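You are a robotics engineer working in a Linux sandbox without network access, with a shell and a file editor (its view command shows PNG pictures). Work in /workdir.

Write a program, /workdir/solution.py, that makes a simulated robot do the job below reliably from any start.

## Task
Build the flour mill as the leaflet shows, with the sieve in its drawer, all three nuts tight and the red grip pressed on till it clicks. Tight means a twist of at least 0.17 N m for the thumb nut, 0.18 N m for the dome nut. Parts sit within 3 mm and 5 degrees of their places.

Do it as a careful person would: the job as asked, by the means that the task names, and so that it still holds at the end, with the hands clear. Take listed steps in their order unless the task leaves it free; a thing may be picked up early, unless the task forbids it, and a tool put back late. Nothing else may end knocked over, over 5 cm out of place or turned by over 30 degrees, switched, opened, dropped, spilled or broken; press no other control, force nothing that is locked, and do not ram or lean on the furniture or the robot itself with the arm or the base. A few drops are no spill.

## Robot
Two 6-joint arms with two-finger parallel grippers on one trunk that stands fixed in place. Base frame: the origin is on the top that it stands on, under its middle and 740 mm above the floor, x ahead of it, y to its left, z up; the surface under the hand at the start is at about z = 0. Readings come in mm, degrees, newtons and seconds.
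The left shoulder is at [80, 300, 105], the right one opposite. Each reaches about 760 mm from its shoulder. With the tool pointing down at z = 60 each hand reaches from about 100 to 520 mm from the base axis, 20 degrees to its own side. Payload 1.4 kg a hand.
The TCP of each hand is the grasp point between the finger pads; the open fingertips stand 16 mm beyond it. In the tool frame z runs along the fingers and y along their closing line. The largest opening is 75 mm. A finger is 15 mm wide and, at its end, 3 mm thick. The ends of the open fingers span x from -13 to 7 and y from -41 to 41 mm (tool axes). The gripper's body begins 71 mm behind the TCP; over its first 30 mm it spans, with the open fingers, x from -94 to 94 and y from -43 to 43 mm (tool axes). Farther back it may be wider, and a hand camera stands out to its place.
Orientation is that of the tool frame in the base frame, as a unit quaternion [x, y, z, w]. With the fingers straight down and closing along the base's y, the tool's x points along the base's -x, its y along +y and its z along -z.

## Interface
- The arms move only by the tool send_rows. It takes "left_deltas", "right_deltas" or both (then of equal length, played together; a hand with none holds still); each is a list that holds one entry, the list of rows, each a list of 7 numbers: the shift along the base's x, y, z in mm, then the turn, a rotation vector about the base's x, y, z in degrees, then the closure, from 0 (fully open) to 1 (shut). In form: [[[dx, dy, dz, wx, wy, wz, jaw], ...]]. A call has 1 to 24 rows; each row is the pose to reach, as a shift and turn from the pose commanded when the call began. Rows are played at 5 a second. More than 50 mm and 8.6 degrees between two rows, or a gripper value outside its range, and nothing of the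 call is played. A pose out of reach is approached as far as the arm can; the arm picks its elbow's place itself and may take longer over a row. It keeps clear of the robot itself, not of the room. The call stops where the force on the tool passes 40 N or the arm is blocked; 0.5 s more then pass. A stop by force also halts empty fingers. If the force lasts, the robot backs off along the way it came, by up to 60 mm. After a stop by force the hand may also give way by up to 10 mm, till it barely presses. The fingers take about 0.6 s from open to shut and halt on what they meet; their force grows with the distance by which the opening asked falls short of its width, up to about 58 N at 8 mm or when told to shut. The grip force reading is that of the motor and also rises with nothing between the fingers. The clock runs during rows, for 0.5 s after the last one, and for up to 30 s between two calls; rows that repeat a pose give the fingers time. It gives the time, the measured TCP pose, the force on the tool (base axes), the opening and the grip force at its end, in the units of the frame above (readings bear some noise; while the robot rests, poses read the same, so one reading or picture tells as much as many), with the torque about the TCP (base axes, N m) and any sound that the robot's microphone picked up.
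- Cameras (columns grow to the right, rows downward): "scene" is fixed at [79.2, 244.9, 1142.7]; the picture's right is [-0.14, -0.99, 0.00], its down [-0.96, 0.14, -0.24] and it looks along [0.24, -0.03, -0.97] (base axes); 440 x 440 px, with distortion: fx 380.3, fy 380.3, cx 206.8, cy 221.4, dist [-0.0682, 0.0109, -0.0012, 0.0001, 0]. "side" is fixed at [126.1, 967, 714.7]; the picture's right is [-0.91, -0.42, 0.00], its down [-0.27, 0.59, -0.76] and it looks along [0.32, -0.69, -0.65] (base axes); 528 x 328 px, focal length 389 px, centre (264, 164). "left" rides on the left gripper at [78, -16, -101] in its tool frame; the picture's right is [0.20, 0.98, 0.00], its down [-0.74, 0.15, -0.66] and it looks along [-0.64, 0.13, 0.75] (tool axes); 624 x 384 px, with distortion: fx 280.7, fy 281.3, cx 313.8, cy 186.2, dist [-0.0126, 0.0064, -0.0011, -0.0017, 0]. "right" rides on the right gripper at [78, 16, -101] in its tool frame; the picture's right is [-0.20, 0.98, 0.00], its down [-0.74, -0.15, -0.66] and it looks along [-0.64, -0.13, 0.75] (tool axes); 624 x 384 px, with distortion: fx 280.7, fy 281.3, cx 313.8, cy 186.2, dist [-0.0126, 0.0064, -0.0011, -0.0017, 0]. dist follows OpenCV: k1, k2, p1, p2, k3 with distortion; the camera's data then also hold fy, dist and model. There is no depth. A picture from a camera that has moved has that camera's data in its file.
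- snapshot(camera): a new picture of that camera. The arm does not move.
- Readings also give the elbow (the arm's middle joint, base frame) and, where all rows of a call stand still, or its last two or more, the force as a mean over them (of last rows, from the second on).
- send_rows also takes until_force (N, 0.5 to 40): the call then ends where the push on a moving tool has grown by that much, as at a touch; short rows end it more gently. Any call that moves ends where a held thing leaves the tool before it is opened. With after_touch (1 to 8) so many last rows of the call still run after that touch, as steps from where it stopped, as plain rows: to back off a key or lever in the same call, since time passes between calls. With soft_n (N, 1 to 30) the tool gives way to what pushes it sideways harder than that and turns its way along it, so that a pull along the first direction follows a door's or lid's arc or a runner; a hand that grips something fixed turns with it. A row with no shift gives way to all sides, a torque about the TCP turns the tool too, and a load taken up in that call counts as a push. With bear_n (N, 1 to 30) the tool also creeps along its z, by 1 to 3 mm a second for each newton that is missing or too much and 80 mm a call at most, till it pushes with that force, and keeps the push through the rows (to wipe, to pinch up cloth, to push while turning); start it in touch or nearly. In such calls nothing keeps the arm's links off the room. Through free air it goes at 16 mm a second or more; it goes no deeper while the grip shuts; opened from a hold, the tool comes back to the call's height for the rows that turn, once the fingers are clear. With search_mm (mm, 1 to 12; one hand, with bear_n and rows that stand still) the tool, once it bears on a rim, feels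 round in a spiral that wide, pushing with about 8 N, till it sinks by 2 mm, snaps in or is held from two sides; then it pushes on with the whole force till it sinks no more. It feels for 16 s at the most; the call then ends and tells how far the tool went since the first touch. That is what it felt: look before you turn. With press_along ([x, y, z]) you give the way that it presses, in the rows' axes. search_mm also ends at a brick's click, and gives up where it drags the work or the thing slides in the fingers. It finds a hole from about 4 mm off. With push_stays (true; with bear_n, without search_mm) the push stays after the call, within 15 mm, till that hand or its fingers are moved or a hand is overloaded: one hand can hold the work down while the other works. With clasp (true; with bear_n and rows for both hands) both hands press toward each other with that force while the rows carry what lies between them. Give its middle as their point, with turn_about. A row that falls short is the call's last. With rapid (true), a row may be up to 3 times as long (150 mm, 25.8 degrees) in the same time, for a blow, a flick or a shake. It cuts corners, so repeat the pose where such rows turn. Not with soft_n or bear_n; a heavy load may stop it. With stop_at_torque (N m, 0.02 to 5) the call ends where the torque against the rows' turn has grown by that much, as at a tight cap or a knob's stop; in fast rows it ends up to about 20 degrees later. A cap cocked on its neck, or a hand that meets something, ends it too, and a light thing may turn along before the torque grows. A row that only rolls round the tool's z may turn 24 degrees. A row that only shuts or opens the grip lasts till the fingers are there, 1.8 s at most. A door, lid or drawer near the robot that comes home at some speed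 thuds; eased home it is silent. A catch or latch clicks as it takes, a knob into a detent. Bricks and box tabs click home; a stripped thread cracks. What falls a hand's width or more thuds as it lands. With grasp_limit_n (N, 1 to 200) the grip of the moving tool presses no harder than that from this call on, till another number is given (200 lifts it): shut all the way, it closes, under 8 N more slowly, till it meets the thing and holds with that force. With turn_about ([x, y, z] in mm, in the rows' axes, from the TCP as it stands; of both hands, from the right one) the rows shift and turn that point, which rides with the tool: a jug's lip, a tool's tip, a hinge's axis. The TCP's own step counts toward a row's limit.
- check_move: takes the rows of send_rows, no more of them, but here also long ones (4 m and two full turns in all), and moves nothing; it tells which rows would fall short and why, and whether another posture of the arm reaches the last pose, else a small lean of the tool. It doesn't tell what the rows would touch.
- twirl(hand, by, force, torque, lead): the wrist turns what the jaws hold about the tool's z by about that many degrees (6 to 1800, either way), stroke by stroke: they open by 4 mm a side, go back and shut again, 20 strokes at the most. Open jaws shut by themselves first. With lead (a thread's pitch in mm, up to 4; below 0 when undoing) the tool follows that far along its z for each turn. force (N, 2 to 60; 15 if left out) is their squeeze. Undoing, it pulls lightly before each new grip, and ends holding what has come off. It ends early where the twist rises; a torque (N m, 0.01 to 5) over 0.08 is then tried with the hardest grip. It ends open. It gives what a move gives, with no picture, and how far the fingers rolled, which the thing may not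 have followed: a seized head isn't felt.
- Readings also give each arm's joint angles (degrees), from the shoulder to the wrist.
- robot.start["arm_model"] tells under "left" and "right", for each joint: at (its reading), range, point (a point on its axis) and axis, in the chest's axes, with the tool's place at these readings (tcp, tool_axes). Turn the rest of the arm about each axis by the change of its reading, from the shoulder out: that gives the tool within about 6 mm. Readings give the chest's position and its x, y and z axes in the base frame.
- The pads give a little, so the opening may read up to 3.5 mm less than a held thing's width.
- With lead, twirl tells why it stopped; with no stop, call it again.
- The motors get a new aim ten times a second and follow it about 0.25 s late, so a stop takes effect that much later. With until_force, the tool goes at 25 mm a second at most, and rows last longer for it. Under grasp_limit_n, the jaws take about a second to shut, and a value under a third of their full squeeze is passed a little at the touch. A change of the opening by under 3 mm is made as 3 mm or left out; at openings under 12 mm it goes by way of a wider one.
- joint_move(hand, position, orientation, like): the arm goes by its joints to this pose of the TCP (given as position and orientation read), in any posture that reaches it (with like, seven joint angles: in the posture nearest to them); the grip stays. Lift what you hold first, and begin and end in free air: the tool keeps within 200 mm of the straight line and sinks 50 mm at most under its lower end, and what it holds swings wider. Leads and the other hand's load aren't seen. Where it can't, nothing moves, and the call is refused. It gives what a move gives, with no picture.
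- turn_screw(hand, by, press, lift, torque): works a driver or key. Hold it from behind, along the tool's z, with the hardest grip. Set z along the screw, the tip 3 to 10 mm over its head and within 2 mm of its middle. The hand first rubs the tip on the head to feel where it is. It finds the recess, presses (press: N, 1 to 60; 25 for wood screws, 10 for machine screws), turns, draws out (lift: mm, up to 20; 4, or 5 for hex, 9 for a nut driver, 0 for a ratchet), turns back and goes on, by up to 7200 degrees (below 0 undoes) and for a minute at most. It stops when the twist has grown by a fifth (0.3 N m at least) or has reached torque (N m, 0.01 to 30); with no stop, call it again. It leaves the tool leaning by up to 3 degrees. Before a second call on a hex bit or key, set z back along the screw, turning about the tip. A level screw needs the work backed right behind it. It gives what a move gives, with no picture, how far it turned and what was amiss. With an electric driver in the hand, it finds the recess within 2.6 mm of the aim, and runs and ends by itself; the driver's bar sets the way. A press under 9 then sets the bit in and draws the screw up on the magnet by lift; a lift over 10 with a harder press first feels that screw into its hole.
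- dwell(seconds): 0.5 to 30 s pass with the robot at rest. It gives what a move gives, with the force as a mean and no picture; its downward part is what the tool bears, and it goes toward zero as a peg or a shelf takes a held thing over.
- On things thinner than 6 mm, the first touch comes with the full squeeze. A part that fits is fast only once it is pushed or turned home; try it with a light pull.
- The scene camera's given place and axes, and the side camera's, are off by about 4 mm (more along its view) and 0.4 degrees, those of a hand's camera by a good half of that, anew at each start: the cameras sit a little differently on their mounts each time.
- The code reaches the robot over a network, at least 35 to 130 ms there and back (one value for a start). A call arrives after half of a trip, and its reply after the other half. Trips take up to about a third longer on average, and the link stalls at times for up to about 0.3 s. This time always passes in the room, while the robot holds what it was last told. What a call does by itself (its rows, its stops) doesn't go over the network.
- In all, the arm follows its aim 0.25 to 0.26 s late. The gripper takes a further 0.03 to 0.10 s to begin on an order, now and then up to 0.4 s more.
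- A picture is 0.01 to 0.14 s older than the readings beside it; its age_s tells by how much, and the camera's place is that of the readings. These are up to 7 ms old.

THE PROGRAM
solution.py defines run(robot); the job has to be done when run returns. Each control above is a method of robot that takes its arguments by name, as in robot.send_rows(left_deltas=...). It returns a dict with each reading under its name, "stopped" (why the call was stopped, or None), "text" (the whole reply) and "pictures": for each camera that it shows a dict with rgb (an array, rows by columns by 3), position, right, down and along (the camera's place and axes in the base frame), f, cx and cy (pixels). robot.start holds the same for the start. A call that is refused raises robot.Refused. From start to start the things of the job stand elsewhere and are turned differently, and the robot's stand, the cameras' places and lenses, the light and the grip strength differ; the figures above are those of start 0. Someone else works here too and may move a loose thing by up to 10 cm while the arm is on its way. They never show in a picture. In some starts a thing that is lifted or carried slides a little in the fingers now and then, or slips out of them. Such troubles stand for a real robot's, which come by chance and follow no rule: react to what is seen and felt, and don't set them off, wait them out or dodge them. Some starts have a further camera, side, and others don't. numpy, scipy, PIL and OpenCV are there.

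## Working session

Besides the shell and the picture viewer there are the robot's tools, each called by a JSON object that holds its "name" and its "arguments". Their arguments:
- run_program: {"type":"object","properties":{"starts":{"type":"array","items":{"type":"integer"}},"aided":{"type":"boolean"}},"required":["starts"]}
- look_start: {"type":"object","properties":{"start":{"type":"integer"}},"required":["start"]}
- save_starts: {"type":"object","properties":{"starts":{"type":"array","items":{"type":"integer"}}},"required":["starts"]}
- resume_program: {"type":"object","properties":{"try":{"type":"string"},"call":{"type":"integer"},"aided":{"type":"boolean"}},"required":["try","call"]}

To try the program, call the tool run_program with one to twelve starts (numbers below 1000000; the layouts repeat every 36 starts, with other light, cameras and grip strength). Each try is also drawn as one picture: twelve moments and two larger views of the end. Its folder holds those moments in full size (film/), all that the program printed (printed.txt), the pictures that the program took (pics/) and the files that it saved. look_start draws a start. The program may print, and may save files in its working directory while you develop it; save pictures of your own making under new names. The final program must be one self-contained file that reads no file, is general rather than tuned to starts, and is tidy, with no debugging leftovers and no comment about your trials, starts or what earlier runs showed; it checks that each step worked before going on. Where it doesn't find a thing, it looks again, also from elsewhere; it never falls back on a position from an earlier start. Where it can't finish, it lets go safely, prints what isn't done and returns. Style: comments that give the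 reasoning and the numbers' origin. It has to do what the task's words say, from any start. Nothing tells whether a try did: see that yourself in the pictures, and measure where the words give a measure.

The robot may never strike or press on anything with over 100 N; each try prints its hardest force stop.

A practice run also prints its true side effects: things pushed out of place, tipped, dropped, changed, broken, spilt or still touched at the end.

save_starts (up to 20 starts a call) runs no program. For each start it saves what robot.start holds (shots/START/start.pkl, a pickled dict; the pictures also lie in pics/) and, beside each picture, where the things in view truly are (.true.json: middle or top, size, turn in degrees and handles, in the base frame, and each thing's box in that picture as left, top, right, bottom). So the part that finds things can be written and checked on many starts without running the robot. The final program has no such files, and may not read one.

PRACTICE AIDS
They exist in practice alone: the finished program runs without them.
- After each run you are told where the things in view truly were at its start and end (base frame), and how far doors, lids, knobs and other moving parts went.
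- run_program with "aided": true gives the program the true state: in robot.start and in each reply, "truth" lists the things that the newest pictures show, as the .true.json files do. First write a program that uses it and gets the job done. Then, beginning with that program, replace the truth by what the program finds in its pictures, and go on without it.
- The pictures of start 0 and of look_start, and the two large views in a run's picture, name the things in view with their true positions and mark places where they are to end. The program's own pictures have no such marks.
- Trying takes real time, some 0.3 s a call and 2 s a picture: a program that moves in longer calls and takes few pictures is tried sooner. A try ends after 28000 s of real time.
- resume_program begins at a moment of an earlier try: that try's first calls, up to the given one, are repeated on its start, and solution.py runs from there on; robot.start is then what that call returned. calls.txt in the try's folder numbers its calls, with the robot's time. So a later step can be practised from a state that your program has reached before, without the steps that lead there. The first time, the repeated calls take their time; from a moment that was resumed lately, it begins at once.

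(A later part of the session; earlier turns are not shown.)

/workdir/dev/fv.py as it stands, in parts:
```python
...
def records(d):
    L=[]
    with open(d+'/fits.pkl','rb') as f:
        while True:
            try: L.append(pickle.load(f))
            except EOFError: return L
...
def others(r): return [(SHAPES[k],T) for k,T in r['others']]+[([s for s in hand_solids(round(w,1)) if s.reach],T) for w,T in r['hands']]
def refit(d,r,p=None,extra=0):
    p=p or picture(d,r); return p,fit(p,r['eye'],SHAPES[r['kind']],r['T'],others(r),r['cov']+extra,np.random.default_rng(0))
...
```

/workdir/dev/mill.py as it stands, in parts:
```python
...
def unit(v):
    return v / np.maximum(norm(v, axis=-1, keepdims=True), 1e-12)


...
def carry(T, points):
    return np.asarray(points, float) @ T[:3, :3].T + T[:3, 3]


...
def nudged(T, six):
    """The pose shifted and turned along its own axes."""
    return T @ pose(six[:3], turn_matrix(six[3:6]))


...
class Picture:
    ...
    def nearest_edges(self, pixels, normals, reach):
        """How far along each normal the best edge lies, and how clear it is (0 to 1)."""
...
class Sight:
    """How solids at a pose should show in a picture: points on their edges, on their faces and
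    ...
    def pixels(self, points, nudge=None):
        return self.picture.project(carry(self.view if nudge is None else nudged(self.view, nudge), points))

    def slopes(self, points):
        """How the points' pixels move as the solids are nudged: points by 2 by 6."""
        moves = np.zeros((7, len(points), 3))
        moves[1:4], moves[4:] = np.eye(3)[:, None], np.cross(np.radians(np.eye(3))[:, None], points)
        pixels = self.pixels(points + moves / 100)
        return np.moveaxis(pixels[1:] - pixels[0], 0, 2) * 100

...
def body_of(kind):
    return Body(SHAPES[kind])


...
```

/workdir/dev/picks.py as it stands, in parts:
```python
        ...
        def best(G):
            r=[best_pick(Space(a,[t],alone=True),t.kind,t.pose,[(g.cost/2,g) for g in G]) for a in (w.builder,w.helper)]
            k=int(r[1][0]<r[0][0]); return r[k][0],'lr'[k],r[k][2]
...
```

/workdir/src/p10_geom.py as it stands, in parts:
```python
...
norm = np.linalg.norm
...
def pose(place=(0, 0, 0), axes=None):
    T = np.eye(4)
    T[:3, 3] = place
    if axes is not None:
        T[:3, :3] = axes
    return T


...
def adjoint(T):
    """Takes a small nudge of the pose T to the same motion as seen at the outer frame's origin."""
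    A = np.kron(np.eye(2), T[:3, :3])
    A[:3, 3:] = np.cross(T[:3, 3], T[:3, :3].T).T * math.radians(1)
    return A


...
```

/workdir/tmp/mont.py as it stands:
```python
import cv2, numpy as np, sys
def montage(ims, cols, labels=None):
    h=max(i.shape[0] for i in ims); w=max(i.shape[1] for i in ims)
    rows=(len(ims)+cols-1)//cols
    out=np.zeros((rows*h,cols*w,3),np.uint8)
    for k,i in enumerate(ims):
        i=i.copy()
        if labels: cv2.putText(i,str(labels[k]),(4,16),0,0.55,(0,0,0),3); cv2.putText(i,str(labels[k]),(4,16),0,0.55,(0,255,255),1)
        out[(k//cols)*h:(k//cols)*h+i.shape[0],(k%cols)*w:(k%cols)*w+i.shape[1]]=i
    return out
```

View /workdir/tmp/m.png

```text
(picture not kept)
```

```bash
cd /workdir; cat src/p40_vision.py
```

```text
# ----------------------------------------------------------------------------
# Seeing. A thing is measured by fitting the edges of its model to a picture.
# ----------------------------------------------------------------------------

# Each material's tone (see Picture) less that of the table, and its spread, from pictures of the kit.
TONES = {
    "black": ((-1.05, -0.18, -0.33), (0.35, 0.11, 0.12)),
    "brass": ((-0.25, 0.28, 0.72), (0.42, 0.15, 0.24)),
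    "brown": ((-0.48, 0.38, 0.12), (0.35, 0.07, 0.10)),
    "copper": ((-0.50, 0.86, 0.39), (0.30, 0.11, 0.14)),
    "cream": ((0.18, -0.17, -0.24), (0.26, 0.055, 0.07)),
    "glint": ((0.20, -0.12, -0.20), (0.60, 0.10, 0.14)),
    "green": ((-0.68, -0.70, -0.07), (0.33, 0.18, 0.12)),
    "grey": ((-0.60, -0.13, -0.23), (0.28, 0.10, 0.12)),
    "mesh": ((0.04, -0.26, -0.37), (0.22, 0.06, 0.07)),
    "paper": ((0.25, -0.20, -0.22), (0.25, 0.06, 0.08)),
    "red": ((-0.62, 1.15, -0.17), (0.33, 0.24, 0.15)),
    "white": ((0.25, -0.24, -0.32), (0.40, 0.07, 0.07)),
    "wood": ((-0.17, 0.16, 0.11), (0.25, 0.05, 0.07)),
}
TONE_MIX = np.array([(0.25, 0.5, 0.25), (2.0, -2.0, 0), (0, 1.5, -1.5)], np.float32).T


def sample(image, pixels):
    """The image's values at a two-dimensional array of pixels."""
    return cv2.remap(image, pixels.astype(np.float32), None, cv2.INTER_LINEAR, borderMode=cv2.BORDER_REPLICATE)


def edge_grain(tone, faint):
    """At each pixel the edge direction's double angle, as a vector of length 0 (flat) to 1 (sharp)."""
    gx, gy = cv2.Sobel(tone, -1, 1, 0) / 8, cv2.Sobel(tone, -1, 0, 1) / 8
    xx, yy, xy = (np.einsum("ijk,ijk->ij", a, b) for a, b in ((gx, gx), (gy, gy), (gx, gy)))
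    return np.dstack([xx - yy, 2 * xy]) / (xx + yy + faint ** 2)[..., None]


class Picture:
    """One picture with its lens; `reported` is the camera's pose as the robot gives it."""

    def __init__(self, data):
        self.rgb = np.ascontiguousarray(data["rgb"], np.uint8)
        axes = np.c_[data["right"], data["down"], data["along"]]
        self.reported = pose(data["position"], Rotation.from_matrix(axes).as_matrix())
        self.focal = np.array([data["f"], data.get("fy", data["f"])], float)
        self.centre = np.array([data["cx"], data["cy"]], float)
        self.dist = np.array(data.get("dist", np.zeros(5)), float)
        self.size = np.array(self.rgb.shape[1::-1])
        # Log colour turns shading into an offset. Brightness comes first; the two colour
        # differences are stretched because they mark a part's outline better than shadows do.
        self.light = cv2.GaussianBlur(self.rgb.astype(np.float32), (0, 0), 0.6) + 20
        self.tone = np.log(self.light) @ TONE_MIX
        self.table = np.zeros(3, np.float32)

    def project(self, points):
        """Pixels of points given in the camera's frame."""
        depth = np.maximum(points[..., 2], 1e-3)
        x, y = np.clip(points[..., 0] / depth, -2, 2), np.clip(points[..., 1] / depth, -2, 2)
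        k1, k2, p1, p2, k3 = self.dist.tolist()
        r2 = x * x + y * y
        g = 1 + r2 * (k1 + r2 * (k2 + r2 * k3))
        u = x * g + 2 * p1 * x * y + p2 * (r2 + 2 * x * x)
        v = y * g + p1 * (r2 + 2 * y * y) + 2 * p2 * x * y
        return np.stack([u, v], -1) * self.focal + self.centre

    def rays(self, pixels):
        """Directions, in the camera's frame, in which these pixels look."""
        K = np.array([[self.focal[0], 0, self.centre[0]], [0, self.focal[1], self.centre[1]], [0, 0, 1]])
        flat = cv2.undistortPoints(np.asarray(pixels, float).reshape(-1, 1, 2), K, self.dist)[:, 0]
        return unit(np.c_[flat, np.ones(len(flat))])

    def inside(self, pixels, margin=1):
        return ((pixels >= margin) & (pixels <= self.size - 1 - margin)).all(-1)

    @functools.lru_cache(maxsize=24)  # a map takes 1 to 2 MB, so only the latest are kept
    def grain(self, blur):
        if not blur:
            return edge_grain(self.tone, 0.04)  # the table's wood has slopes up to 0.03
        # Blurring spreads a thin edge out; the factor restores its height.
        return cv2.GaussianBlur(self.grain(0), (0, 0), blur) * math.hypot(1, blur / 1.3)

    @functools.lru_cache(maxsize=64)
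    def likeness(self, colour, blur):
        """At each pixel, from 0 to 1, how much it looks like this material."""
        if blur:
            return cv2.GaussianBlur(self.likeness(colour, 0), (0, 0), blur)
        if colour in ("mirror", "steel"):  # it has no colour of its own, but it glitters
            return norm(self.grain(0), axis=2) * self.likeness("glint", 0)
        mean, spread = np.array(TONES[colour], np.float32)
        off = (self.tone - self.table - mean) / spread
        return 1 / (1 + np.square(np.einsum("ijk,ijk->ij", off, off) / 6))

    def nearest_edges(self, pixels, normals, reach):
        """How far along each normal the best edge lies, and how clear it is (0 to 1)."""
        steps = np.arange(-reach - 1, reach + 1.01, 0.5)
        line = pixels[:, None] + normals[:, None] * steps[:, None]
        along = (normals @ [[0, 1], [-1, 0]])[:, None]
        # The logarithm would shift a blurred edge toward its dark side, so here it is made linear.
        light = sum(sample(self.light, line + along * k) for k in (-1, 0, 1))
        tone = light / light.mean(1, keepdims=True) @ TONE_MIX
        slope, steps = norm(tone[:, 4:] - tone[:, :-4], axis=2) / 2, steps[2:-2]
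        peak = np.zeros(slope.shape, bool)
        peak[:, 1:-1] = (slope[:, 1:-1] >= slope[:, 2:]) & (slope[:, 1:-1] > slope[:, :-2])
        liking = np.minimum(slope, 0.25) * np.exp(-0.5 * (steps / (0.6 * reach)) ** 2)
        i, j = np.arange(len(pixels)), (peak * liking).argmax(1).clip(1, len(steps) - 2)
        a, b, c = slope[i, j - 1], slope[i, j], slope[i, j + 1]
        offset = steps[j] + 0.25 * (a - c) / np.minimum(a - 2 * b + c, -1e-6)
        return offset * peak[i, j], peak[i, j] * b * b / (b * b + 0.06 ** 2)


class Sight:
    """How solids at a pose should show in a picture: points on their edges, on their faces and
    just outside them, all in the solids' own frame. `others` are (solids, pose) that may hide them."""

    def __init__(self, picture, eye, solids, T, others):
        self.picture, self.view = picture, inverse(eye) @ T
        self.eye = inverse(self.view)[:3, 3]
        self.bodies = [(solids, np.eye(4))] + [(s, inverse(T) @ other) for s, other in others]
        drawn = [s for s in solids if s.drawn]
        self.pixel = norm(self.eye - drawn[0].middle) / picture.focal[0]  # mm a pixel
        edges = [s.edges(self.eye, min(6.0, 2.5 * self.pixel)) for s in drawn]
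        points, tangents = (np.vstack(e) for e in zip(*edges))
        keep = (carry(self.view, points)[:, 2] > 20) & picture.inside(self.pixels(points), 3)
        if keep.any():
            keep[keep] = self.unhidden(points[keep])
        self.points, pixels = points[keep], self.pixels(points[keep])
        self.normals = unit(self.pixels(self.points + 0.1 * tangents[keep]) - pixels) @ [[0, 1], [-1, 0]]
        self.faces = None

    def unhidden(self, points):
        """Points that are in the open, and not so near a hiding thing's rim as to be mixed up with it."""
        rays = points - self.eye
        far = norm(rays, axis=1)
        free = cast(self.bodies, self.eye, unit(rays))[0] > far - 1.0
        for aside in np.vstack([self.view[:2, :3], -self.view[:2, :3]]) * 2.0 * self.pixel:
            free[free] = cast(self.bodies[1:], self.eye, unit(rays[free] + aside))[0] > far[free] - 6.0
        return free

    def contrasts(self):
        """1 for edge points with different materials on their two sides, less for creases in one."""
        pixels = self.pixels(self.points)
        sides = [cast(self.bodies, self.eye, self.picture.rays(pixels + k * self.normals) @ self.view[:3, :3])[2]
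                 for k in (-1.5, 1.5)]
        return np.where((sides[0] == sides[1]) & (sides[0] != ""), 0.3, 1.0)

    def pixels(self, points, nudge=None):
        return self.picture.project(carry(self.view if nudge is None else nudged(self.view, nudge), points))

    def slopes(self, points):
        """How the points' pixels move as the solids are nudged: points by 2 by 6."""
        moves = np.zeros((7, len(points), 3))
        moves[1:4], moves[4:] = np.eye(3)[:, None], np.cross(np.radians(np.eye(3))[:, None], points)
        pixels = self.pixels(points + moves / 100)
        return np.moveaxis(pixels[1:] - pixels[0], 0, 2) * 100

    def paint(self):
        """For each material, points that should show it and points close by that should not."""
        if self.faces is None:
            pixels = self.pixels(self.points)
            step = max(1.0, math.sqrt(np.prod(np.ptp(pixels, axis=0) + 1)) / 18)
            u, v = (np.arange(a - 3 * step, b + 3 * step, step) for a, b in zip(pixels.min(0), pixels.max(0)))
            grid = np.stack(np.meshgrid(u, v), -1).reshape(-1, 2)
            rays = self.picture.rays(grid) @ self.view[:3, :3]
            depth, owner, colour = cast(self.bodies, self.eye, rays)
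            own, seen = owner == 0, self.picture.inside(grid)
            self.faces = []
            for name in sorted(set(colour[own & seen]) & set(TONES)):
                on = own & seen & (colour == name)
                near = cv2.dilate(on.reshape(len(v), -1).astype(np.uint8), np.ones((5, 5))).ravel() > 0
                off = near & seen & (colour != name) & (depth > np.median(depth[on]) - 40)
                points = self.eye + rays * np.where(on, depth, np.median(depth[on]))[:, None]
                self.faces.append((name, points[on], points[off], on.sum() / (own & seen).sum()))
        return self.faces

    def scores(self, place, blur):
        """Edge and colour agreement of many trial poses; place(points) gives their pixels in each."""
        some = slice(None, None, len(self.points) // 120 + 1)
        nx, ny = self.normals[some].T
        grain = sample(self.picture.grain(blur), place(self.points[some]))
        edge = (grain * np.c_[nx * nx - ny * ny, 2 * nx * ny]).sum(2).mean(1)
        fill = np.zeros(len(edge))
        for name, on, off, share in self.paint():
            likeness = self.picture.likeness(name, blur)
            fill += share * sample(likeness, place(on[::len(on) // 50 + 1])).mean(1)
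            if len(off) > 5:
                fill -= share * sample(likeness, place(off[::len(off) // 40 + 1])).mean(1)
        return edge, fill

    def modes(self, cov):
        """The covariance as nudges of one sigma each, sorted by how many pixels they move the outline."""
        values, vectors = np.linalg.eigh(cov)
        root = vectors * np.sqrt(np.maximum(values, 1e-12))
        moves = self.slopes(self.points[::len(self.points) // 30 + 1]).reshape(-1, 6) @ root
        _, sizes, mix = np.linalg.svd(moves / math.sqrt(len(moves) / 2), full_matrices=False)
        return root @ mix.T, sizes

    def search(self, cov, random):
        """The nudge, within some three sigma, that agrees best with the picture: trials are strewn
        widely on a blurred picture, then ever closer round the best ones on sharper ones."""
        modes, sizes = self.modes(cov)
        if sizes[0] < 0.8:
            return np.zeros(6)
        blur = 4.0 if sizes[0] > 16 else 2.0 if sizes[0] > 4 else 1.0
        count = int(np.clip(12 * np.prod(np.maximum(1, sizes / blur)), 200, 4000))
        trials = random.normal(size=(count, 6)) * 1.4 * (sizes > 0.3)
        trials[0] = 0
        for spread in (2.0 * blur, 1.2 * blur, 0.6 * blur, 0.6, None):
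            edge, fill = self.scores(lambda p: self.pixels(p) + np.moveaxis(self.slopes(p) @ modes @ trials.T, 2, 0),
                                     blur)
            best = trials[np.argsort(0.006 * np.square(trials).sum(1) - edge - fill)[:12]]
            if spread is None:
                return modes @ best[0]
            blur = max(1.0, blur / 2)
            width = np.minimum(0.7, spread / np.maximum(sizes, 1e-6)) * (sizes > 0.3)
            trials = np.vstack([best, np.repeat(best, 20, axis=0) + random.normal(size=(240, 6)) * width])


Fit = collections.namedtuple("Fit", "nudge weight pull edge fill count surprise score good")


def fit(picture, eye, solids, T, others, cov, random):
    """Measure solids that should be at pose T, give or take a nudge of covariance cov.
    Returns None if they can't be in view."""
    sight = Sight(picture, eye, solids, T, others)
    if len(sight.points) < 12:
        return None
    nudge = sight.search(cov, random)
    if nudge.any():
        sight = Sight(picture, eye, solids, nudged(T, nudge), others)
        if len(sight.points) < 12:
            return None
    first = nudge
    slopes = (sight.slopes(sight.points) * sight.normals[..., None]).sum(1)
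    for reach in (3.0, 2.5, 2.0, 2.0):
        offset, clear = picture.nearest_edges(sight.pixels(sight.points, nudge - first), sight.normals, reach)
        # Edges are found to 0.4 pixels, but neighbours err together, so each counts as for 0.7.
        weights = clear / (1 + np.square(offset / (0.3 * reach))) / 0.7 ** 2
        weight = slopes.T @ (slopes * weights[:, None])
        pull = slopes.T @ (weights * offset) + weight @ nudge
        nudge = cov @ np.linalg.solve(np.eye(6) + weight @ cov, pull)
    fill = sight.scores(lambda p: sight.pixels(p, nudge - first)[None], 1.0)[1][0]
    share = sum(face[3] for face in sight.paint())
    edge = np.average(clear * np.exp(-0.5 * np.square(offset / 0.8)), weights=sight.contrasts())
    # However many edge points there are, the model's own errors leave a quarter of a pixel. And as its
    # size may be 0.3 mm off, the size of its image tells the distance only roughly.
    middle = sight.points.mean(0)
    centre, far = adjoint(pose(middle)), np.r_[middle - sight.eye, 0, 0, 0]
    far *= 0.3 / norm(sight.points - middle, axis=1).mean()
    floor = centre @ (np.diag(np.square([0.25 * sight.pixel] * 3 + [0.1] * 3)) + np.outer(far, far)) @ centre.T
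    if solids[0].colour == "paper":  # a folded card has no exact shape
        floor *= 25
    damping = np.linalg.inv(np.eye(6) + weight @ floor)
    fill = fill / share if share > 0.3 else None
    surprise = nudge @ np.linalg.solve(cov + floor, nudge)
    # In the hand's shadow a pale part takes on the table's colour, so many clear edges count alone.
    sure = edge > (0.4 if solids[0].colour in ("cream", "white") else 0.57) and len(sight.points) > 70
    least = 0.32 if solids[0].colour == "mirror" else 0.42  # a mirror's outline is faint in places
    good = bool(surprise < 36 and (sure or edge > least and (fill is None or fill > 0.12)))
    return Fit(nudge, damping @ weight, damping @ pull, edge, fill, len(sight.points), surprise,
               edge + 0.3 * (fill or 0), good)
```

```bash
cd /workdir; export PYTHONPATH=$PYTHONPATH:/workdir/tmp:/workdir/dev:/workdir/src OMP_NUM_THREADS=1
cat > tmp/depth.py <<'E'
from fv import *
import collections
kinds=sys.argv[1].split(',')
for kind in kinds:
  print(kind)
  for d in sorted(glob.glob('/workdir/runs/049_start*')+glob.glob('/workdir/runs/050_start*')):
    L=[r for r in records(d) if r['kind']==kind and r['good']]; out={'table':[],'held':[],'seat':[]}
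    for r in L:
        mid=carry(r['T'],body_of(kind).middle); dist=norm(mid-r['eye'][:3,3])
        if dist>175: continue
        near=min(r['hands'],key=lambda h:norm(h[1][:3,3]-mid)); w=HOLDS[kind][0].width
        held=norm(near[1][:3,3]-mid)<45 and near[0]<w+1.5
        key='held' if held else 'table' if r['T'][2,3]<3 else 'seat'
        if len(out[key])>=(5 if key=='held' else 2): continue
        u=r['T'][:3,:3].T@unit(mid-r['eye'][:3,3]); v=np.r_[u,0,0,0]*6
        p,F=refit(d,r,extra=np.outer(v,v)+np.diag([1,1,1,1,1,0.]))
        if F and F.good: out[key].append(float((carry(nudged(r['T'],F.nudge),body_of(kind).middle)-mid)@unit(mid-r['eye'][:3,3])))
    print('  ',d[-11:],{k:np.round(v,1).tolist() for k,v in out.items()},flush=True)
E
timeout 200 python tmp/depth.py spacer,bush > tmp/o1.txt & timeout 200 python tmp/depth.py "thumb nut,dome nut" > tmp/o2.txt; wait; cat tmp/o1.txt tmp/o2.txt; grep -n "world.look(" src/*.py | grep -v "extra=" | grep "look([a-z]*, [a-z]*, " | cut -c1-140
```

```text
spacer
   049_start19 {'table': [2.5, 2.4], 'held': [2.7, 3.1, 2.9, 4.6, 4.6], 'seat': [2.5, -3.9]}
   049_start20 {'table': [0.9, 0.7], 'held': [0.9, 2.1, 0.9, 1.1, 0.8], 'seat': [1.6]}
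   049_start21 {'table': [2.0, 1.6], 'held': [1.9, 2.1, 2.2, 2.4, 2.3], 'seat': [2.2, 2.3]}
   049_start22 {'table': [2.2, 1.3], 'held': [2.4, 2.1, 1.9, 1.5, 1.9], 'seat': [2.9]}
   049_start23 {'table': [2.9, 2.2], 'held': [2.7, 2.3, 2.6, 2.0, 1.9], 'seat': [3.1]}
   049_start24 {'table': [2.5, 2.4], 'held': [4.2, 3.6, 3.5, 3.6, 3.6], 'seat': [2.8, 1.9]}
   050_start25 {'table': [], 'held': [], 'seat': []}
   050_start26 {'table': [], 'held': [], 'seat': []}
   050_start27 {'table': [2.0, 2.0], 'held': [2.5, 2.5, 3.4, 3.2, 3.1], 'seat': [3.0]}
   050_start28 {'table': [2.1, 2.3], 'held': [2.8, 3.2, 3.2, 3.5, 3.8], 'seat': [2.6]}
   050_start29 {'table': [0.3, 1.1], 'held': [2.0, 2.5, 2.6, 2.2, 1.8], 'seat': [3.0]}
   050_start30 {'table': [3.2, 1.7], 'held': [3.2, 2.9, 3.5, 2.8, 2.8], 'seat': [4.5]}
   050_start31 {'table': [2.3, 1.9], 'held': [2.0, 1.7, 1.5, 1.5, 2.0], 'seat': [2.2]}
bush
   049_start19 {'table': [-3.3, -2.3], 'held': [-1.3, -1.6, -0.6, -0.6, -0.9], 'seat': [-1.7, -2.6]}
   049_start20 {'table': [-1.6, -1.0], 'held': [-0.9, -1.4, -1.6, -1.3, -1.0], 'seat': [0.2]}
   049_start21 {'table': [-0.3, 0.3], 'held': [-0.4, -0.8, -1.3, -1.3, -1.1], 'seat': [-0.8, -1.8]}
   049_start22 {'table': [-1.3, -0.5], 'held': [-1.5, -1.1, -1.3, -1.1, -1.0], 'seat': [-1.1, -1.4]}
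   049_start23 {'table': [-0.7, -1.3], 'held': [-0.9, -1.3, -0.9, -0.8, -2.0], 'seat': [0.0, -4.7]}
   049_start24 {'table': [-0.4, -0.4], 'held': [-0.6, -1.1, -1.5, -1.1, -0.8], 'seat': [-0.3]}
   050_start25 {'table': [], 'held': [], 'seat': []}
   050_start26 {'table': [], 'held': [], 'seat': []}
   050_start27 {'table': [-2.2, -1.4], 'held': [-1.3, -1.6, -1.1, -1.3, -0.7], 'seat': [-0.1, -1.6]}
   050_start28 {'table': [-1.3, -0.8], 'held': [-0.7, -0.1, -0.1, -1.6, -1.5], 'seat': [-0.4]}
   050_start29 {'table': [-2.5, -1.4], 'held': [-1.5, -0.4, 0.1, -0.4, -1.0], 'seat': [-1.5, -1.8]}
   050_start30 {'table': [-1.1, -0.7], 'held': [-0.7, -1.5, -1.2, -0.7, -0.7], 'seat': [0.7, -0.1]}
   050_start31 {'table': [1.1, -0.4], 'held': [-0.7, -0.7, -0.6, -0.3, 0.2], 'seat': [-0.0, -0.6]}
thumb nut
   049_start19 {'table': [4.1, 3.7], 'held': [3.2, 3.0, 3.1, 2.1, 3.4], 'seat': [2.2, 2.9]}
   049_start20 {'table': [3.9, 2.5], 'held': [2.1, 1.8, 2.0, 1.7, 2.2], 'seat': [2.0, 3.0]}
   049_start21 {'table': [2.1, 1.4], 'held': [1.6, 1.1, 1.6, 1.2, 1.4], 'seat': [2.8, 2.8]}
   049_start22 {'table': [3.5, 3.5], 'held': [3.6, 2.3, 1.5, 1.5, 1.2], 'seat': [3.6, 2.6]}
   049_start23 {'table': [3.7, 2.8], 'held': [3.0, 2.0, 1.0, 2.1, 2.7], 'seat': [2.0, 0.6]}
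   049_start24 {'table': [3.6, 1.5], 'held': [2.8, 2.6, 2.5, 2.0, 1.9], 'seat': [2.1, 1.5]}
   050_start25 {'table': [], 'held': [], 'seat': []}
   050_start26 {'table': [], 'held': [], 'seat': []}
   050_start27 {'table': [2.6, 2.0], 'held': [1.6, 1.8, 1.1, 1.6, 1.7], 'seat': [2.2, 2.8]}
   050_start28 {'table': [3.4, 3.7], 'held': [2.8, 3.0, 2.5, 2.4, 3.0], 'seat': [1.8, 3.8]}
   050_start29 {'table': [2.5, 2.7], 'held': [1.9, 2.1, 1.9, 0.1, 1.6], 'seat': [2.8, 1.8]}
   050_start30 {'table': [4.3, 2.4], 'held': [2.4, 2.5, 2.2, 3.4, 2.2], 'seat': [2.0, 1.7]}
   050_start31 {'table': [0.5, 0.9], 'held': [2.3, 2.5, 2.0, 2.4, 4.2], 'seat': [1.4, 1.3]}
dome nut
   049_start19 {'table': [0.4, 0.6], 'held': [2.8, 2.3, 1.9, -0.3, 0.6], 'seat': [2.1, 5.4]}
   049_start20 {'table': [], 'held': [], 'seat': []}
   049_start21 {'table': [3.3, 2.1], 'held': [1.8, 1.0, -0.8, 0.5, 0.2], 'seat': [3.1, -0.6]}
   049_start22 {'table': [1.8, 3.1], 'held': [2.7, 2.1, 2.6, 0.4, 0.7], 'seat': [4.2, 4.3]}
   049_start23 {'table': [5.1, 2.5], 'held': [0.7, 0.5, 1.5, -0.6, 1.6], 'seat': [6.5, 1.5]}
   049_start24 {'table': [2.0, 0.5], 'held': [3.5, 2.7, 2.0, 3.2, 2.7], 'seat': [0.7, 2.0]}
   050_start25 {'table': [], 'held': [], 'seat': []}
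   050_start26 {'table': [], 'held': [], 'seat': []}
   050_start27 {'table': [2.3, 3.7], 'held': [1.3, 0.5, 0.6, 1.0, 1.8], 'seat': [20.0, 1.5]}
   050_start28 {'table': [0.1, 1.7], 'held': [1.7, 1.5, 1.9, 0.5, 0.4], 'seat': [2.0, 0.8]}
   050_start29 {'table': [-0.8, -1.6], 'held': [1.6, 1.5, 3.3, 1.6, 1.4], 'seat': [0.5, 2.4]}
   050_start30 {'table': [0.7, 0.0], 'held': [2.4, 0.7, 1.1, 0.7, 1.3], 'seat': [1.1, 5.5]}
   050_start31 {'table': [0.6, 2.0], 'held': [3.4, 1.8, 1.7, 3.2, 0.4], 'seat': [2.0, 2.3]}
src/p80_fit.py:92:        world.look(arm, thing, *wanted)
src/p80_fit.py:183:        seen = seen or world.look(arm, thing, base) or world.seen[thing]
src/p82_drawer.py:48:        world.look(arm, drawer, case)
src/p82_drawer.py:98:        seen = world.look(arm, drawer, case)
src/p87_crank.py:103:        world.look(arm, crank, case)
```

```bash
cd /workdir; export PYTHONPATH=$PYTHONPATH:/workdir/tmp:/workdir/dev:/workdir/src OMP_NUM_THREADS=1
sed -n '/^class Round/,/^def tube/p' src/p10_geom.py | head -90
cat > dev/prof.py <<'E'
"""prof.py kinds : least-squares corrections of a round part's profile from logged close pictures"""
from fv import *
np.set_printoptions(precision=2)
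for kind in sys.argv[1].split(','):
    S=SHAPES[kind][0]; P=S.profile; closed=np.allclose(P[0],P[-1]); n=len(P)-closed
    A=np.zeros((2*n,2*n)); b=np.zeros(2*n); cnt=0
    for d in sorted(glob.glob('/workdir/runs/049_start*')+glob.glob('/workdir/runs/050_start*')):
        L=[r for r in records(d) if r['kind']==kind and r['good'] and not r['wide'] and norm(carry(r['T'],body_of(kind).middle)-r['eye'][:3,3])<(190 if kind not in('shaft','hopper') else 230)]
        tab=[r for r in L if r['T'][2,3]<6][:4]; rest=[r for r in L if r['T'][2,3]>=6]; L=tab+rest[::max(1,len(rest)//7)]
        for r in L:
            mid=carry(r['T'],body_of(kind).middle); u=r['T'][:3,:3].T@unit(mid-r['eye'][:3,3]); v=np.r_[u,0,0,0]
            p,F=refit(d,r,extra=np.outer(v,v)*16+np.diag([1,1,1,1,1,0.]))
            if not F or not F.good: continue
            s=Sight(p,r['eye'],SHAPES[kind],nudged(r['T'],F.nudge),others(r))
            if len(s.points)<30: continue
            off,clear=p.nearest_edges(s.pixels(s.points),s.normals,2.0); wt=clear/(1+(off/.6)**2)/.7**2
            J=(s.slopes(s.points)*s.normals[...,None]).sum(1); off=off+J@F.nudge
            rz_=np.c_[norm(s.points[:,:2],axis=1),s.points[:,2]]; rad=unit(s.points*(1,1,0))
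            W=np.zeros((len(off),n)); best=np.full(len(off),1e9)
            for i in range(len(P)-1):
                e=P[i+1]-P[i]; t=np.clip((rz_-P[i])@e/(e@e),0,1); dd=norm(rz_-P[i]-t[:,None]*e,axis=1); m=dd<best-1e-6
                W[m]=0; W[m,i]=1-t[m]; W[m,(i+1)%n]+=t[m]; best[m]=dd[m]
            K=np.c_[W*(J[:,:3]*rad).sum(1)[:,None],W*J[:,2:3]]
            m=body_of(kind).middle; C=adjoint(pose(m)); cov=C@(np.diag([9,9,9,2,2,.01])-np.outer(v,v)*(9-1.0))@C.T
            H=np.linalg.inv(J.T@(J*wt[:,None])+np.linalg.inv(cov)); KJ=K.T@(J*wt[:,None])
            A+=K.T@(K*wt[:,None])-KJ@H@KJ.T; b+=K.T@(wt*off)-KJ@H@(J.T@(wt*off)); cnt+=1
    prior=np.r_[np.where(P[:n,0]==0,1e9,20.),np.where(P[:n,1]==0,1e9,20.)]*cnt/10
    x=np.linalg.solve(A+np.diag(prior),b)
    print(kind,cnt,'rims',S.rims); 
    for i in range(n): print('   ',P[i],'->',P[i]+x[[i,n+i]],'info',np.sqrt(np.diag(A)[[i,n+i]]/cnt).round(1),flush=True)
E
timeout 280 python dev/prof.py spacer,bush,cone,ring,shaft > tmp/o1.txt 2>&1 & timeout 280 python dev/prof.py "thumb nut,dome nut,grip,pillar,hopper" > tmp/o2.txt 2>&1; wait; cat tmp/o1.txt tmp/o2.txt
```

```text
class Round:
    """A turned solid: a line of (radius, height) points spun about an upright axis."""

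    def __init__(self, profile, colour, at=(0, 0), rims=None, drawn=True):
        self.profile = np.array(profile, float)
        self.colour, self.drawn = colour, drawn
        self.at = np.array([*at, 0.0])
        self.rims = [i for i, (r, _) in enumerate(profile) if r > 0] if rims is None else rims
        r, z = self.profile.T
        self.middle = self.at + UP * (z.min() + z.max()) / 2
        self.reach = math.hypot(r.max(), np.ptp(z) / 2)

    def edges(self, eye, gap):
        eye = eye - self.at
        points, tangents = [], []
        for r, z in self.profile[self.rims]:
            n = max(12, round(2 * math.pi * r / gap))
            a = np.arange(n) * 2 * math.pi / n
            points.append(np.c_[r * np.cos(a), r * np.sin(a), np.full(n, z)])
            tangents.append(np.c_[-np.sin(a), np.cos(a), np.zeros(n)])
        before = None
        for i, ((r0, z0), (r1, z1)) in enumerate(zip(self.profile, self.profile[1:])):
            if z1 <= z0:  # only rising pieces are outer walls with an outline
                before = None
                continue
            cosine = (r0 + (r1 - r0) * (eye[2] - z0) / (z1 - z0)) / max(math.hypot(*eye[:2]), 1e-6)
            angle = math.degrees(math.acos(min(1.0, max(-1.0, cosine))))
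            for side in (-1, 1):
                if abs(cosine) < 1 and z1 - z0 >= 1:
                    n = max(2 if r0 == r1 else 1, round((z1 - z0) / gap))
                    out = heading(bearing(eye) + side * angle)
                    line = out * (r1 - r0) + UP * (z1 - z0)
                    points.append(out * r0 + UP * z0 + np.outer((np.arange(n) + 0.5) / n, line))
                    tangents.append(np.tile(unit(line), (n, 1)))
                # Where the wall bends inward, the outline runs on along the bend.
                n = 0 if before is None or i in self.rims else round(math.radians(angle - before) * r0 / gap)
                for k in range(n):
                    out = heading(bearing(eye) + side * (before + (angle - before) * (k + 0.5) / n))
                    points.append([out * r0 + UP * z0])
                    tangents.append([(-out[1], out[0], 0)])
            before = angle
        if not points:
            return np.zeros((0, 3)), np.zeros((0, 3))
        return np.vstack(points) + self.at, np.vstack(tangents)

    def hit(self, eye, rays):
        e = eye - self.at
        first = np.full(len(rays), np.inf)
        dx, dy, dz = rays.T
        with np.errstate(all="ignore"):
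            for (r0, z0), (r1, z1) in zip(self.profile, self.profile[1:]):
                if z0 == z1:
                    t = (z0 - e[2]) / dz
                    r = np.hypot(e[0] + t * dx, e[1] + t * dy)
                    first = np.where((t > 0) & (t < first) & ((r - r0) * (r - r1) <= 0), t, first)
                    continue
                k = (r1 - r0) / (z1 - z0)
                r = r0 + k * (e[2] - z0)
                a = dx * dx + dy * dy - (k * dz) ** 2
                b = e[0] * dx + e[1] * dy - r * k * dz
                root = np.sqrt(b * b - a * (e[0] ** 2 + e[1] ** 2 - r * r))
                for t in ((-b - root) / a, (-b + root) / a):
                    z = e[2] + t * dz
                    first = np.where((t > 0) & (t < first) & ((z - z0) * (z - z1) <= 0), t, first)
        return first

    def distance(self, points):
        r, z = np.hypot(*(points - self.at)[:, :2].T), points[:, 2]
        a, b = self.profile, np.roll(self.profile, -1, axis=0)
        p = np.c_[r, z][:, None]
        t = np.clip(((p - a) * (b - a)).sum(2) / np.maximum(((b - a) ** 2).sum(1), 1e-9), 0, 1)
        gap = norm(p - a - t[..., None] * (b - a), axis=2).min(1)
        with np.errstate(all="ignore"):
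            cross = a[:, 0] + (z[:, None] - a[:, 1]) * (b[:, 0] - a[:, 0]) / (b[:, 1] - a[:, 1])
        spans = (a[:, 1] > z[:, None]) != (b[:, 1] > z[:, None])
        return np.where((spans & (cross > r[:, None])).sum(1) % 2, -gap, gap)


class Wire:
    """Edges to look for that belong to no solid of their own."""

    drawn, reach, middle = True, 0.0, np.zeros(3)

    def __init__(self, corners, lines):
        self.corners, self.lines = np.array(corners, float), lines

    edges = Hull.edges


def tube(outer, inner, z0, z1, colour, at=(0, 0), drawn=True):
spacer 119 rims [1, 2, 3, 4]
    [4.1 0. ] -> [ 4.09 -0.  ] info [0.2 0.1]
    [12.9  0. ] -> [12.69  0.  ] info [6.8 6.8]
    [12.9  9. ] -> [12.78  8.88] info [7.2 8.5]
    [4.1 9. ] -> [3.98 8.94] info [6.8 6.6]
bush 131 rims [1, 3, 4, 5]
    [5.9 0. ] -> [ 5.9 -0. ] info [0. 0.]
    [8.3 0. ] -> [8.56 0.  ] info [4.3 4.3]
    [8.3 9. ] -> [8.29 9.  ] info [0.3 0. ]
    [14.  9.] -> [14.09  8.88] info [7.5 7.5]
    [14. 18.] -> [14.07 17.96] info [7.9 9.2]
    [ 5.9 18. ] -> [ 6.07 17.95] info [7.8 7.8]
cone 115 rims [1, 3, 4]
    [6. 0.] -> [ 6. -0.] info [0. 0.]
    [17.9  0. ] -> [17.74  0.  ] info [4.7 4.7]
    [17.9 10.5] -> [17.8  10.36] info [5.8 2.1]
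    [10.9 26. ] -> [10.79 25.94] info [7.6 9.3]
    [ 6. 26.] -> [ 6.07 25.95] info [4.9 8.7]
ring 111 rims [0, 1, 2, 3]
    [20.3  0. ] -> [20.28  0.  ] info [1.2 0.7]
    [29.8  0. ] -> [29.9  0. ] info [5.9 7.5]
    [29.8 28. ] -> [29.74 27.79] info [ 8.3 15.8]
    [23.9 28. ] -> [24.02 27.91] info [ 8.3 15.3]
shaft 136 rims [4, 6, 9]
    [0. 0.] -> [0. 0.] info [0. 0.]
    [5. 0.] -> [5.16 0.  ] info [0.9 0. ]
    [ 5. 18.] -> [ 5.04 18.  ] info [0.5 0. ]
    [ 9. 18.] -> [ 8.78 18.  ] info [1.2 0. ]
    [ 9. 22.] -> [ 8.99 21.93] info [6.8 0.8]
    [ 5.9 22. ] -> [ 5.9 22. ] info [8.9 0. ]
    [  5.9 103. ] -> [  5.97 103.04] info [10.7  2.3]
    [  4. 103.] -> [  3.9 103. ] info [6.6 0. ]
    [  4. 134.] -> [  3.86 134.  ] info [6.2 0.9]
    [  3. 135.] -> [  2.95 135.07] info [2.5 2.4]
    [  0. 135.] -> [  0. 135.] info [0. 0.]
thumb nut 131 rims [1, 2, 3, 4]
    [3.2 0. ] -> [3.2 0. ] info [0. 0.]
    [12.1  0. ] -> [12.01  0.  ] info [6.6 6.5]
    [12.1 12. ] -> [11.92 11.77] info [8.3 8.8]
    [ 3.2 12. ] -> [ 3.1 11.8] info [6.4 7.1]
dome nut 119 rims [1, 3]
    [0. 0.] -> [0. 0.] info [0. 0.]
    [12.9  0. ] -> [12.72  0.  ] info [5.3 5. ]
    [12.9 14.3] -> [12.83 14.28] info [5.2 0.4]
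    [12.5 16.8] -> [12.53 16.73] info [5.6 5.1]
    [ 9.5 20.3] -> [ 9.4  20.24] info [2.9 3.6]
    [ 5.  22.5] -> [ 4.99 22.43] info [1.3 4. ]
    [ 0. 23.] -> [ 0. 23.] info [0. 0.]
grip 101 rims [1, 5]
    [0. 0.] -> [0. 0.] info [0. 0.]
    [11.3  0. ] -> [11.56  0.  ] info [7.7 5.2]
    [10.6  9. ] -> [10.73  8.72] info [8.2 2.3]
    [15.8 24.5] -> [15.86 24.27] info [8.3 2.4]
    [15.8 30. ] -> [15.73 30.34] info [5.9 3.6]
    [10. 37.] -> [10.02 37.1 ] info [8.3 5.6]
    [ 0. 37.] -> [ 0. 37.] info [0. 0.]
pillar 149 rims [1, 2, 3, 4]
    [3.2 0. ] -> [3.2 0. ] info [0. 0.]
    [8.7 0. ] -> [8.79 0.  ] info [8.9 1.3]
    [ 8.7 72. ] -> [ 8.79 71.76] info [8.3 6. ]
    [ 3.2 72. ] -> [ 3.23 71.83] info [5.4 6. ]
hopper 133 rims [1, 4, 5]
    [30.3  0. ] -> [30.3  0. ] info [0. 0.]
    [33.  0.] -> [33.44  0.  ] info [7.5 5.9]
    [33.  11.5] -> [33.27 11.27] info [5.4 2.5]
    [43.8 34. ] -> [43.92 33.38] info [8.5 2.6]
    [43.8 46. ] -> [43.87 46.09] info [15.1 16.1]
    [40.5 46. ] -> [40.72 46.17] info [16.6 16.1]
    [40.5 35. ] -> [40.5 35. ] info [0. 0.]
    [23.  9.] -> [23.  9.] info [0. 0.]
    [23.  6.] -> [23.  6.] info [0. 0.]
    [30.3  6. ] -> [30.3  6. ] info [0. 0.]
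```

```bash
cd /workdir; for d in runs/049_start* runs/050_start*; do echo "$d: $(python3 dev/short.py $d/log.txt | awk '/=== 4 /,0' | grep -E "^=== |^ \* (felt|sank)|shaft (WIDE|BAD)" | sed -E 's/^[0-9]+ L .*(shaft (BAD |WIDE )+)n[0-9]+ e(.[0-9]+).* d([0-9.]+).*/\2\4/; s/^ \* sank.*/s/; s/^ \* felt.*/F/; s/=== [0-9]+ (the )?(.{4}).*/|\2/' | tr '\n' ' ' | sed 's/|tigh //g; s/|poin //g')"; done | cut -c6-420; cat src/p82_drawer.py
```

```text
049_start19: |cone s s |ring s s |hopp s s |pill s |pill s |brid BAD 0.3 BAD 0.1 s s |thum s |thum s |bush s s s |spac BAD 0.3 BAD 0.2 s |cran s |dome s |grip s F 
049_start20: |cone s s |ring s s |hopp s s |pill s |pill s |brid BAD 0.6 s s F |thum s |thum s |bush s s s |spac s |cran 
049_start21: |cone s s |ring s s |hopp s s F |pill s |pill s |brid WIDE 0.5 s s |thum s |thum s |bush s s s |spac s |cran s |dome s |grip s F s F s F 
049_start22: |cone s s |ring s s |hopp s s |pill s |pill s |brid WIDE 0.5 s s |thum s |thum s |bush s s s |spac WIDE 3.1 s F s F WIDE 3.3 s F s |cran s F |dome s |grip s F 
049_start23: |cone s s |ring s s |hopp s s |pill s |pill s |brid BAD 0.2 BAD 0.1 s s F s |thum s |thum s |bush s s s |spac s |cran s |dome s |grip s F 
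049_start24: |cone s s |ring WIDE 2.4 s s |hopp s s |pill s |pill s |brid s s |thum s |thum s |bush s s s F |spac WIDE 3.8 s |cran s |dome s |grip s F s F s 
050_start25: 
050_start26: 
050_start27: |cone s s |ring s s F |hopp s s |pill s |pill s |brid s s |thum s |thum s |bush s s s |spac s |cran s |dome s |grip s 
050_start28: |cone s s |ring s s |hopp s s |pill s |pill s |brid BAD 1.1 s s F |thum s F |thum s |bush WIDE 2.7 s s s |spac s F |cran s |dome s |grip s 
050_start29: |cone s s |ring s s |hopp s s |pill s |pill s |brid s s |thum s |thum s |bush s s s |spac s |cran s F s |dome s |grip s 
050_start30: |cone s s |ring s s |hopp s s |pill s |pill s |brid s s |thum s |thum s |bush s s s |spac WIDE 7.0 s F s F WIDE 2.0 s F WIDE 0.9 s F WIDE 0.2 s F s F WIDE 2.9 WIDE 3.7 s F WIDE 3.5 s F s F WIDE 2.8 WIDE 1.6 s F WIDE 0.6 s F s F WIDE 1.4 s F s F s F |cran s |dome s |grip s F 
050_start31: |cone s s |ring s s F |hopp s s |pill s |pill s |brid s s |thum s F |thum s |bush s s s |spac s |cran s |dome s |grip s F 
# ----------------------------------------------------------------------------
# The drawer. It is carried in as far as the fingers fit under the case's top
# plate, and then pushed home by its knob.
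# ----------------------------------------------------------------------------

DRAWER_OUT, DRAWER_LET_GO = 135.0, 34.0  # how far it stands out: clear of the case's foot, and at the end
DRAWER_FOOT, DRAWER_LIFT = 12.0, 1.2  # it has 4 mm of room above it, and may as well touch below
LEDGE, MOUTH = 121.5, 112.0  # here its back is over the case's foot but short of its top, and at its walls


def in_lane(out, above=DRAWER_LIFT):
    return pose((0, -out, DRAWER_FOOT + above))


def behind_knob(grasp, out):
    """The pose, in the case's frame, of shut fingers that touch the knob of a drawer that is so far out."""
    return in_lane(out, 0) @ shifted(grasp.pose, (0, -27.5, -16))


def lane_poses(grasp):
    """The tool's poses, in the case's frame, all through putting the drawer in."""
    return ([in_lane(DRAWER_OUT, above) @ grasp.pose for above in (25, DRAWER_LIFT)]
            + [in_lane(out) @ grasp.pose for out in (85, DRAWER_LET_GO)]
            + [in_lane(DRAWER_LET_GO, 35) @ grasp.pose, behind_knob(grasp, DRAWER_LET_GO + 10), behind_knob(grasp, 0)])


def plan_lane(space, case, grasp):
    cost, qs = joint_cost(space.arm, [case @ T for T in lane_poses(grasp)])
    if cost == math.inf:
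        return cost
    return cost + gap_cost(min(space.gap(q, opening) for q, opening in zip(qs, (13, 13, 13, 21, 21, 0, 0))))


def slide_in(arm):
    """Carry the held drawer into the case."""
    world = arm.world
    case, drawer = world.the("case"), world.the("drawer")

    def goal(out, above=DRAWER_LIFT):
        return case.pose @ in_lane(out, above) @ inverse(drawer.local)

    def out():
        return -carry(inverse(case.pose), drawer.place)[1]

    def look():
        drawer.loosen([0.2, 0.2, 0.2, 0.4, 0.4, 0.4])
        case.loosen(lying("case", 0.3, 0.2))
        world.look(arm, drawer, case)
        if world.seen[case] is False and not world.look(arm, case):
            raise Lost(case)
        world.note("drawer", difference(drawer.pose, case.pose @ in_lane(0)))

    arm.travel(goal(DRAWER_OUT, 25))
    look()
    for attempt in range(4):
        back = carry(drawer.local, (0, 50, 0))
        settle(arm, goal(LEDGE + 4, 9), back, 2.5, 2.5)
        look()
        settle(arm, goal(LEDGE, 6), back, 1.2, 2)
        settle(arm, goal(LEDGE, 0.5), back, 0.8, 1)
        world.note("ledge", difference(drawer.pose, case.pose @ in_lane(0, 0)))
        arm.glide(shifted(arm.aim, case.pose[:3, 1] * (out() - MOUTH + 12)), 2)
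        if out() > MOUTH - 5:
            feel_in(arm, back, case.pose[:3, 1], 1 + attempt / 3)
        if out() < MOUTH - 5:
            break
        arm.move(goal(DRAWER_OUT, 9), step=6)
    else:
        raise Trouble("the drawer does not go into the case")
    for stop in (80, 55, DRAWER_LET_GO):
        arm.push(goal(stop), step=5, until_force=8)
        look()
    if out() > DRAWER_LET_GO + 20:
        raise Trouble("the drawer sticks")
    arm.glide(lifted(arm.aim, -5), 2)
    stands = out()
    arm.release(4)
    drawer.put(case, in_lane(stands, 0), [0.8, 2, 0.3, 0.3, 0.3, 0.8])
    arm.withdraw(35)


def push_home(world):
    arm, case, drawer = world.builder, world.the("case"), world.the("drawer")
    space = Space(arm, [drawer], alone=True)
    grasp = cheapest([(g.cost, g) for g in grasps("drawer")], lambda g: plan_lane(space, case.pose, g))[1]
    if grasp is None:
        raise Trouble("no room to push the drawer")
    world.helper.park()
    arm.grip(0)
    for force in (3.5, 4.5, 6):  # the case itself slides at about 8 N
        arm.travel(case.pose @ behind_knob(grasp, 10 - drawer.local[1, 3]))
        arm.move(case.pose @ behind_knob(grasp, 0), step=4)
        arm.glide(arm.pressing(arm.aim, UP * 8, case.pose[:3, 1] * force), 4)
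        arm.move(case.pose @ behind_knob(grasp, 10), step=8)
        arm.withdraw(20)
        drawer.put(case, in_lane(0, 0), [0.8, 3, 0.3, 0.3, 0.3, 0.5])
        case.loosen(lying("case", 1, 0.5))
        seen = world.look(arm, drawer, case)
        world.note("home", seen, difference(drawer.local, in_lane(0, 0)))
        if seen and drawer.local[1, 3] > -1.5:
            return
    raise Trouble("the drawer does not shut")


def fit_drawer(world):
    case, drawer = world.the("case"), world.the("drawer")
    if drawer.parent is not case:
        if not world.holder(drawer):
            make_site(world)
        slide_in(fetch(world, drawer, lambda space, g: plan_lane(space, case.pose, g)))
    push_home(world)
```

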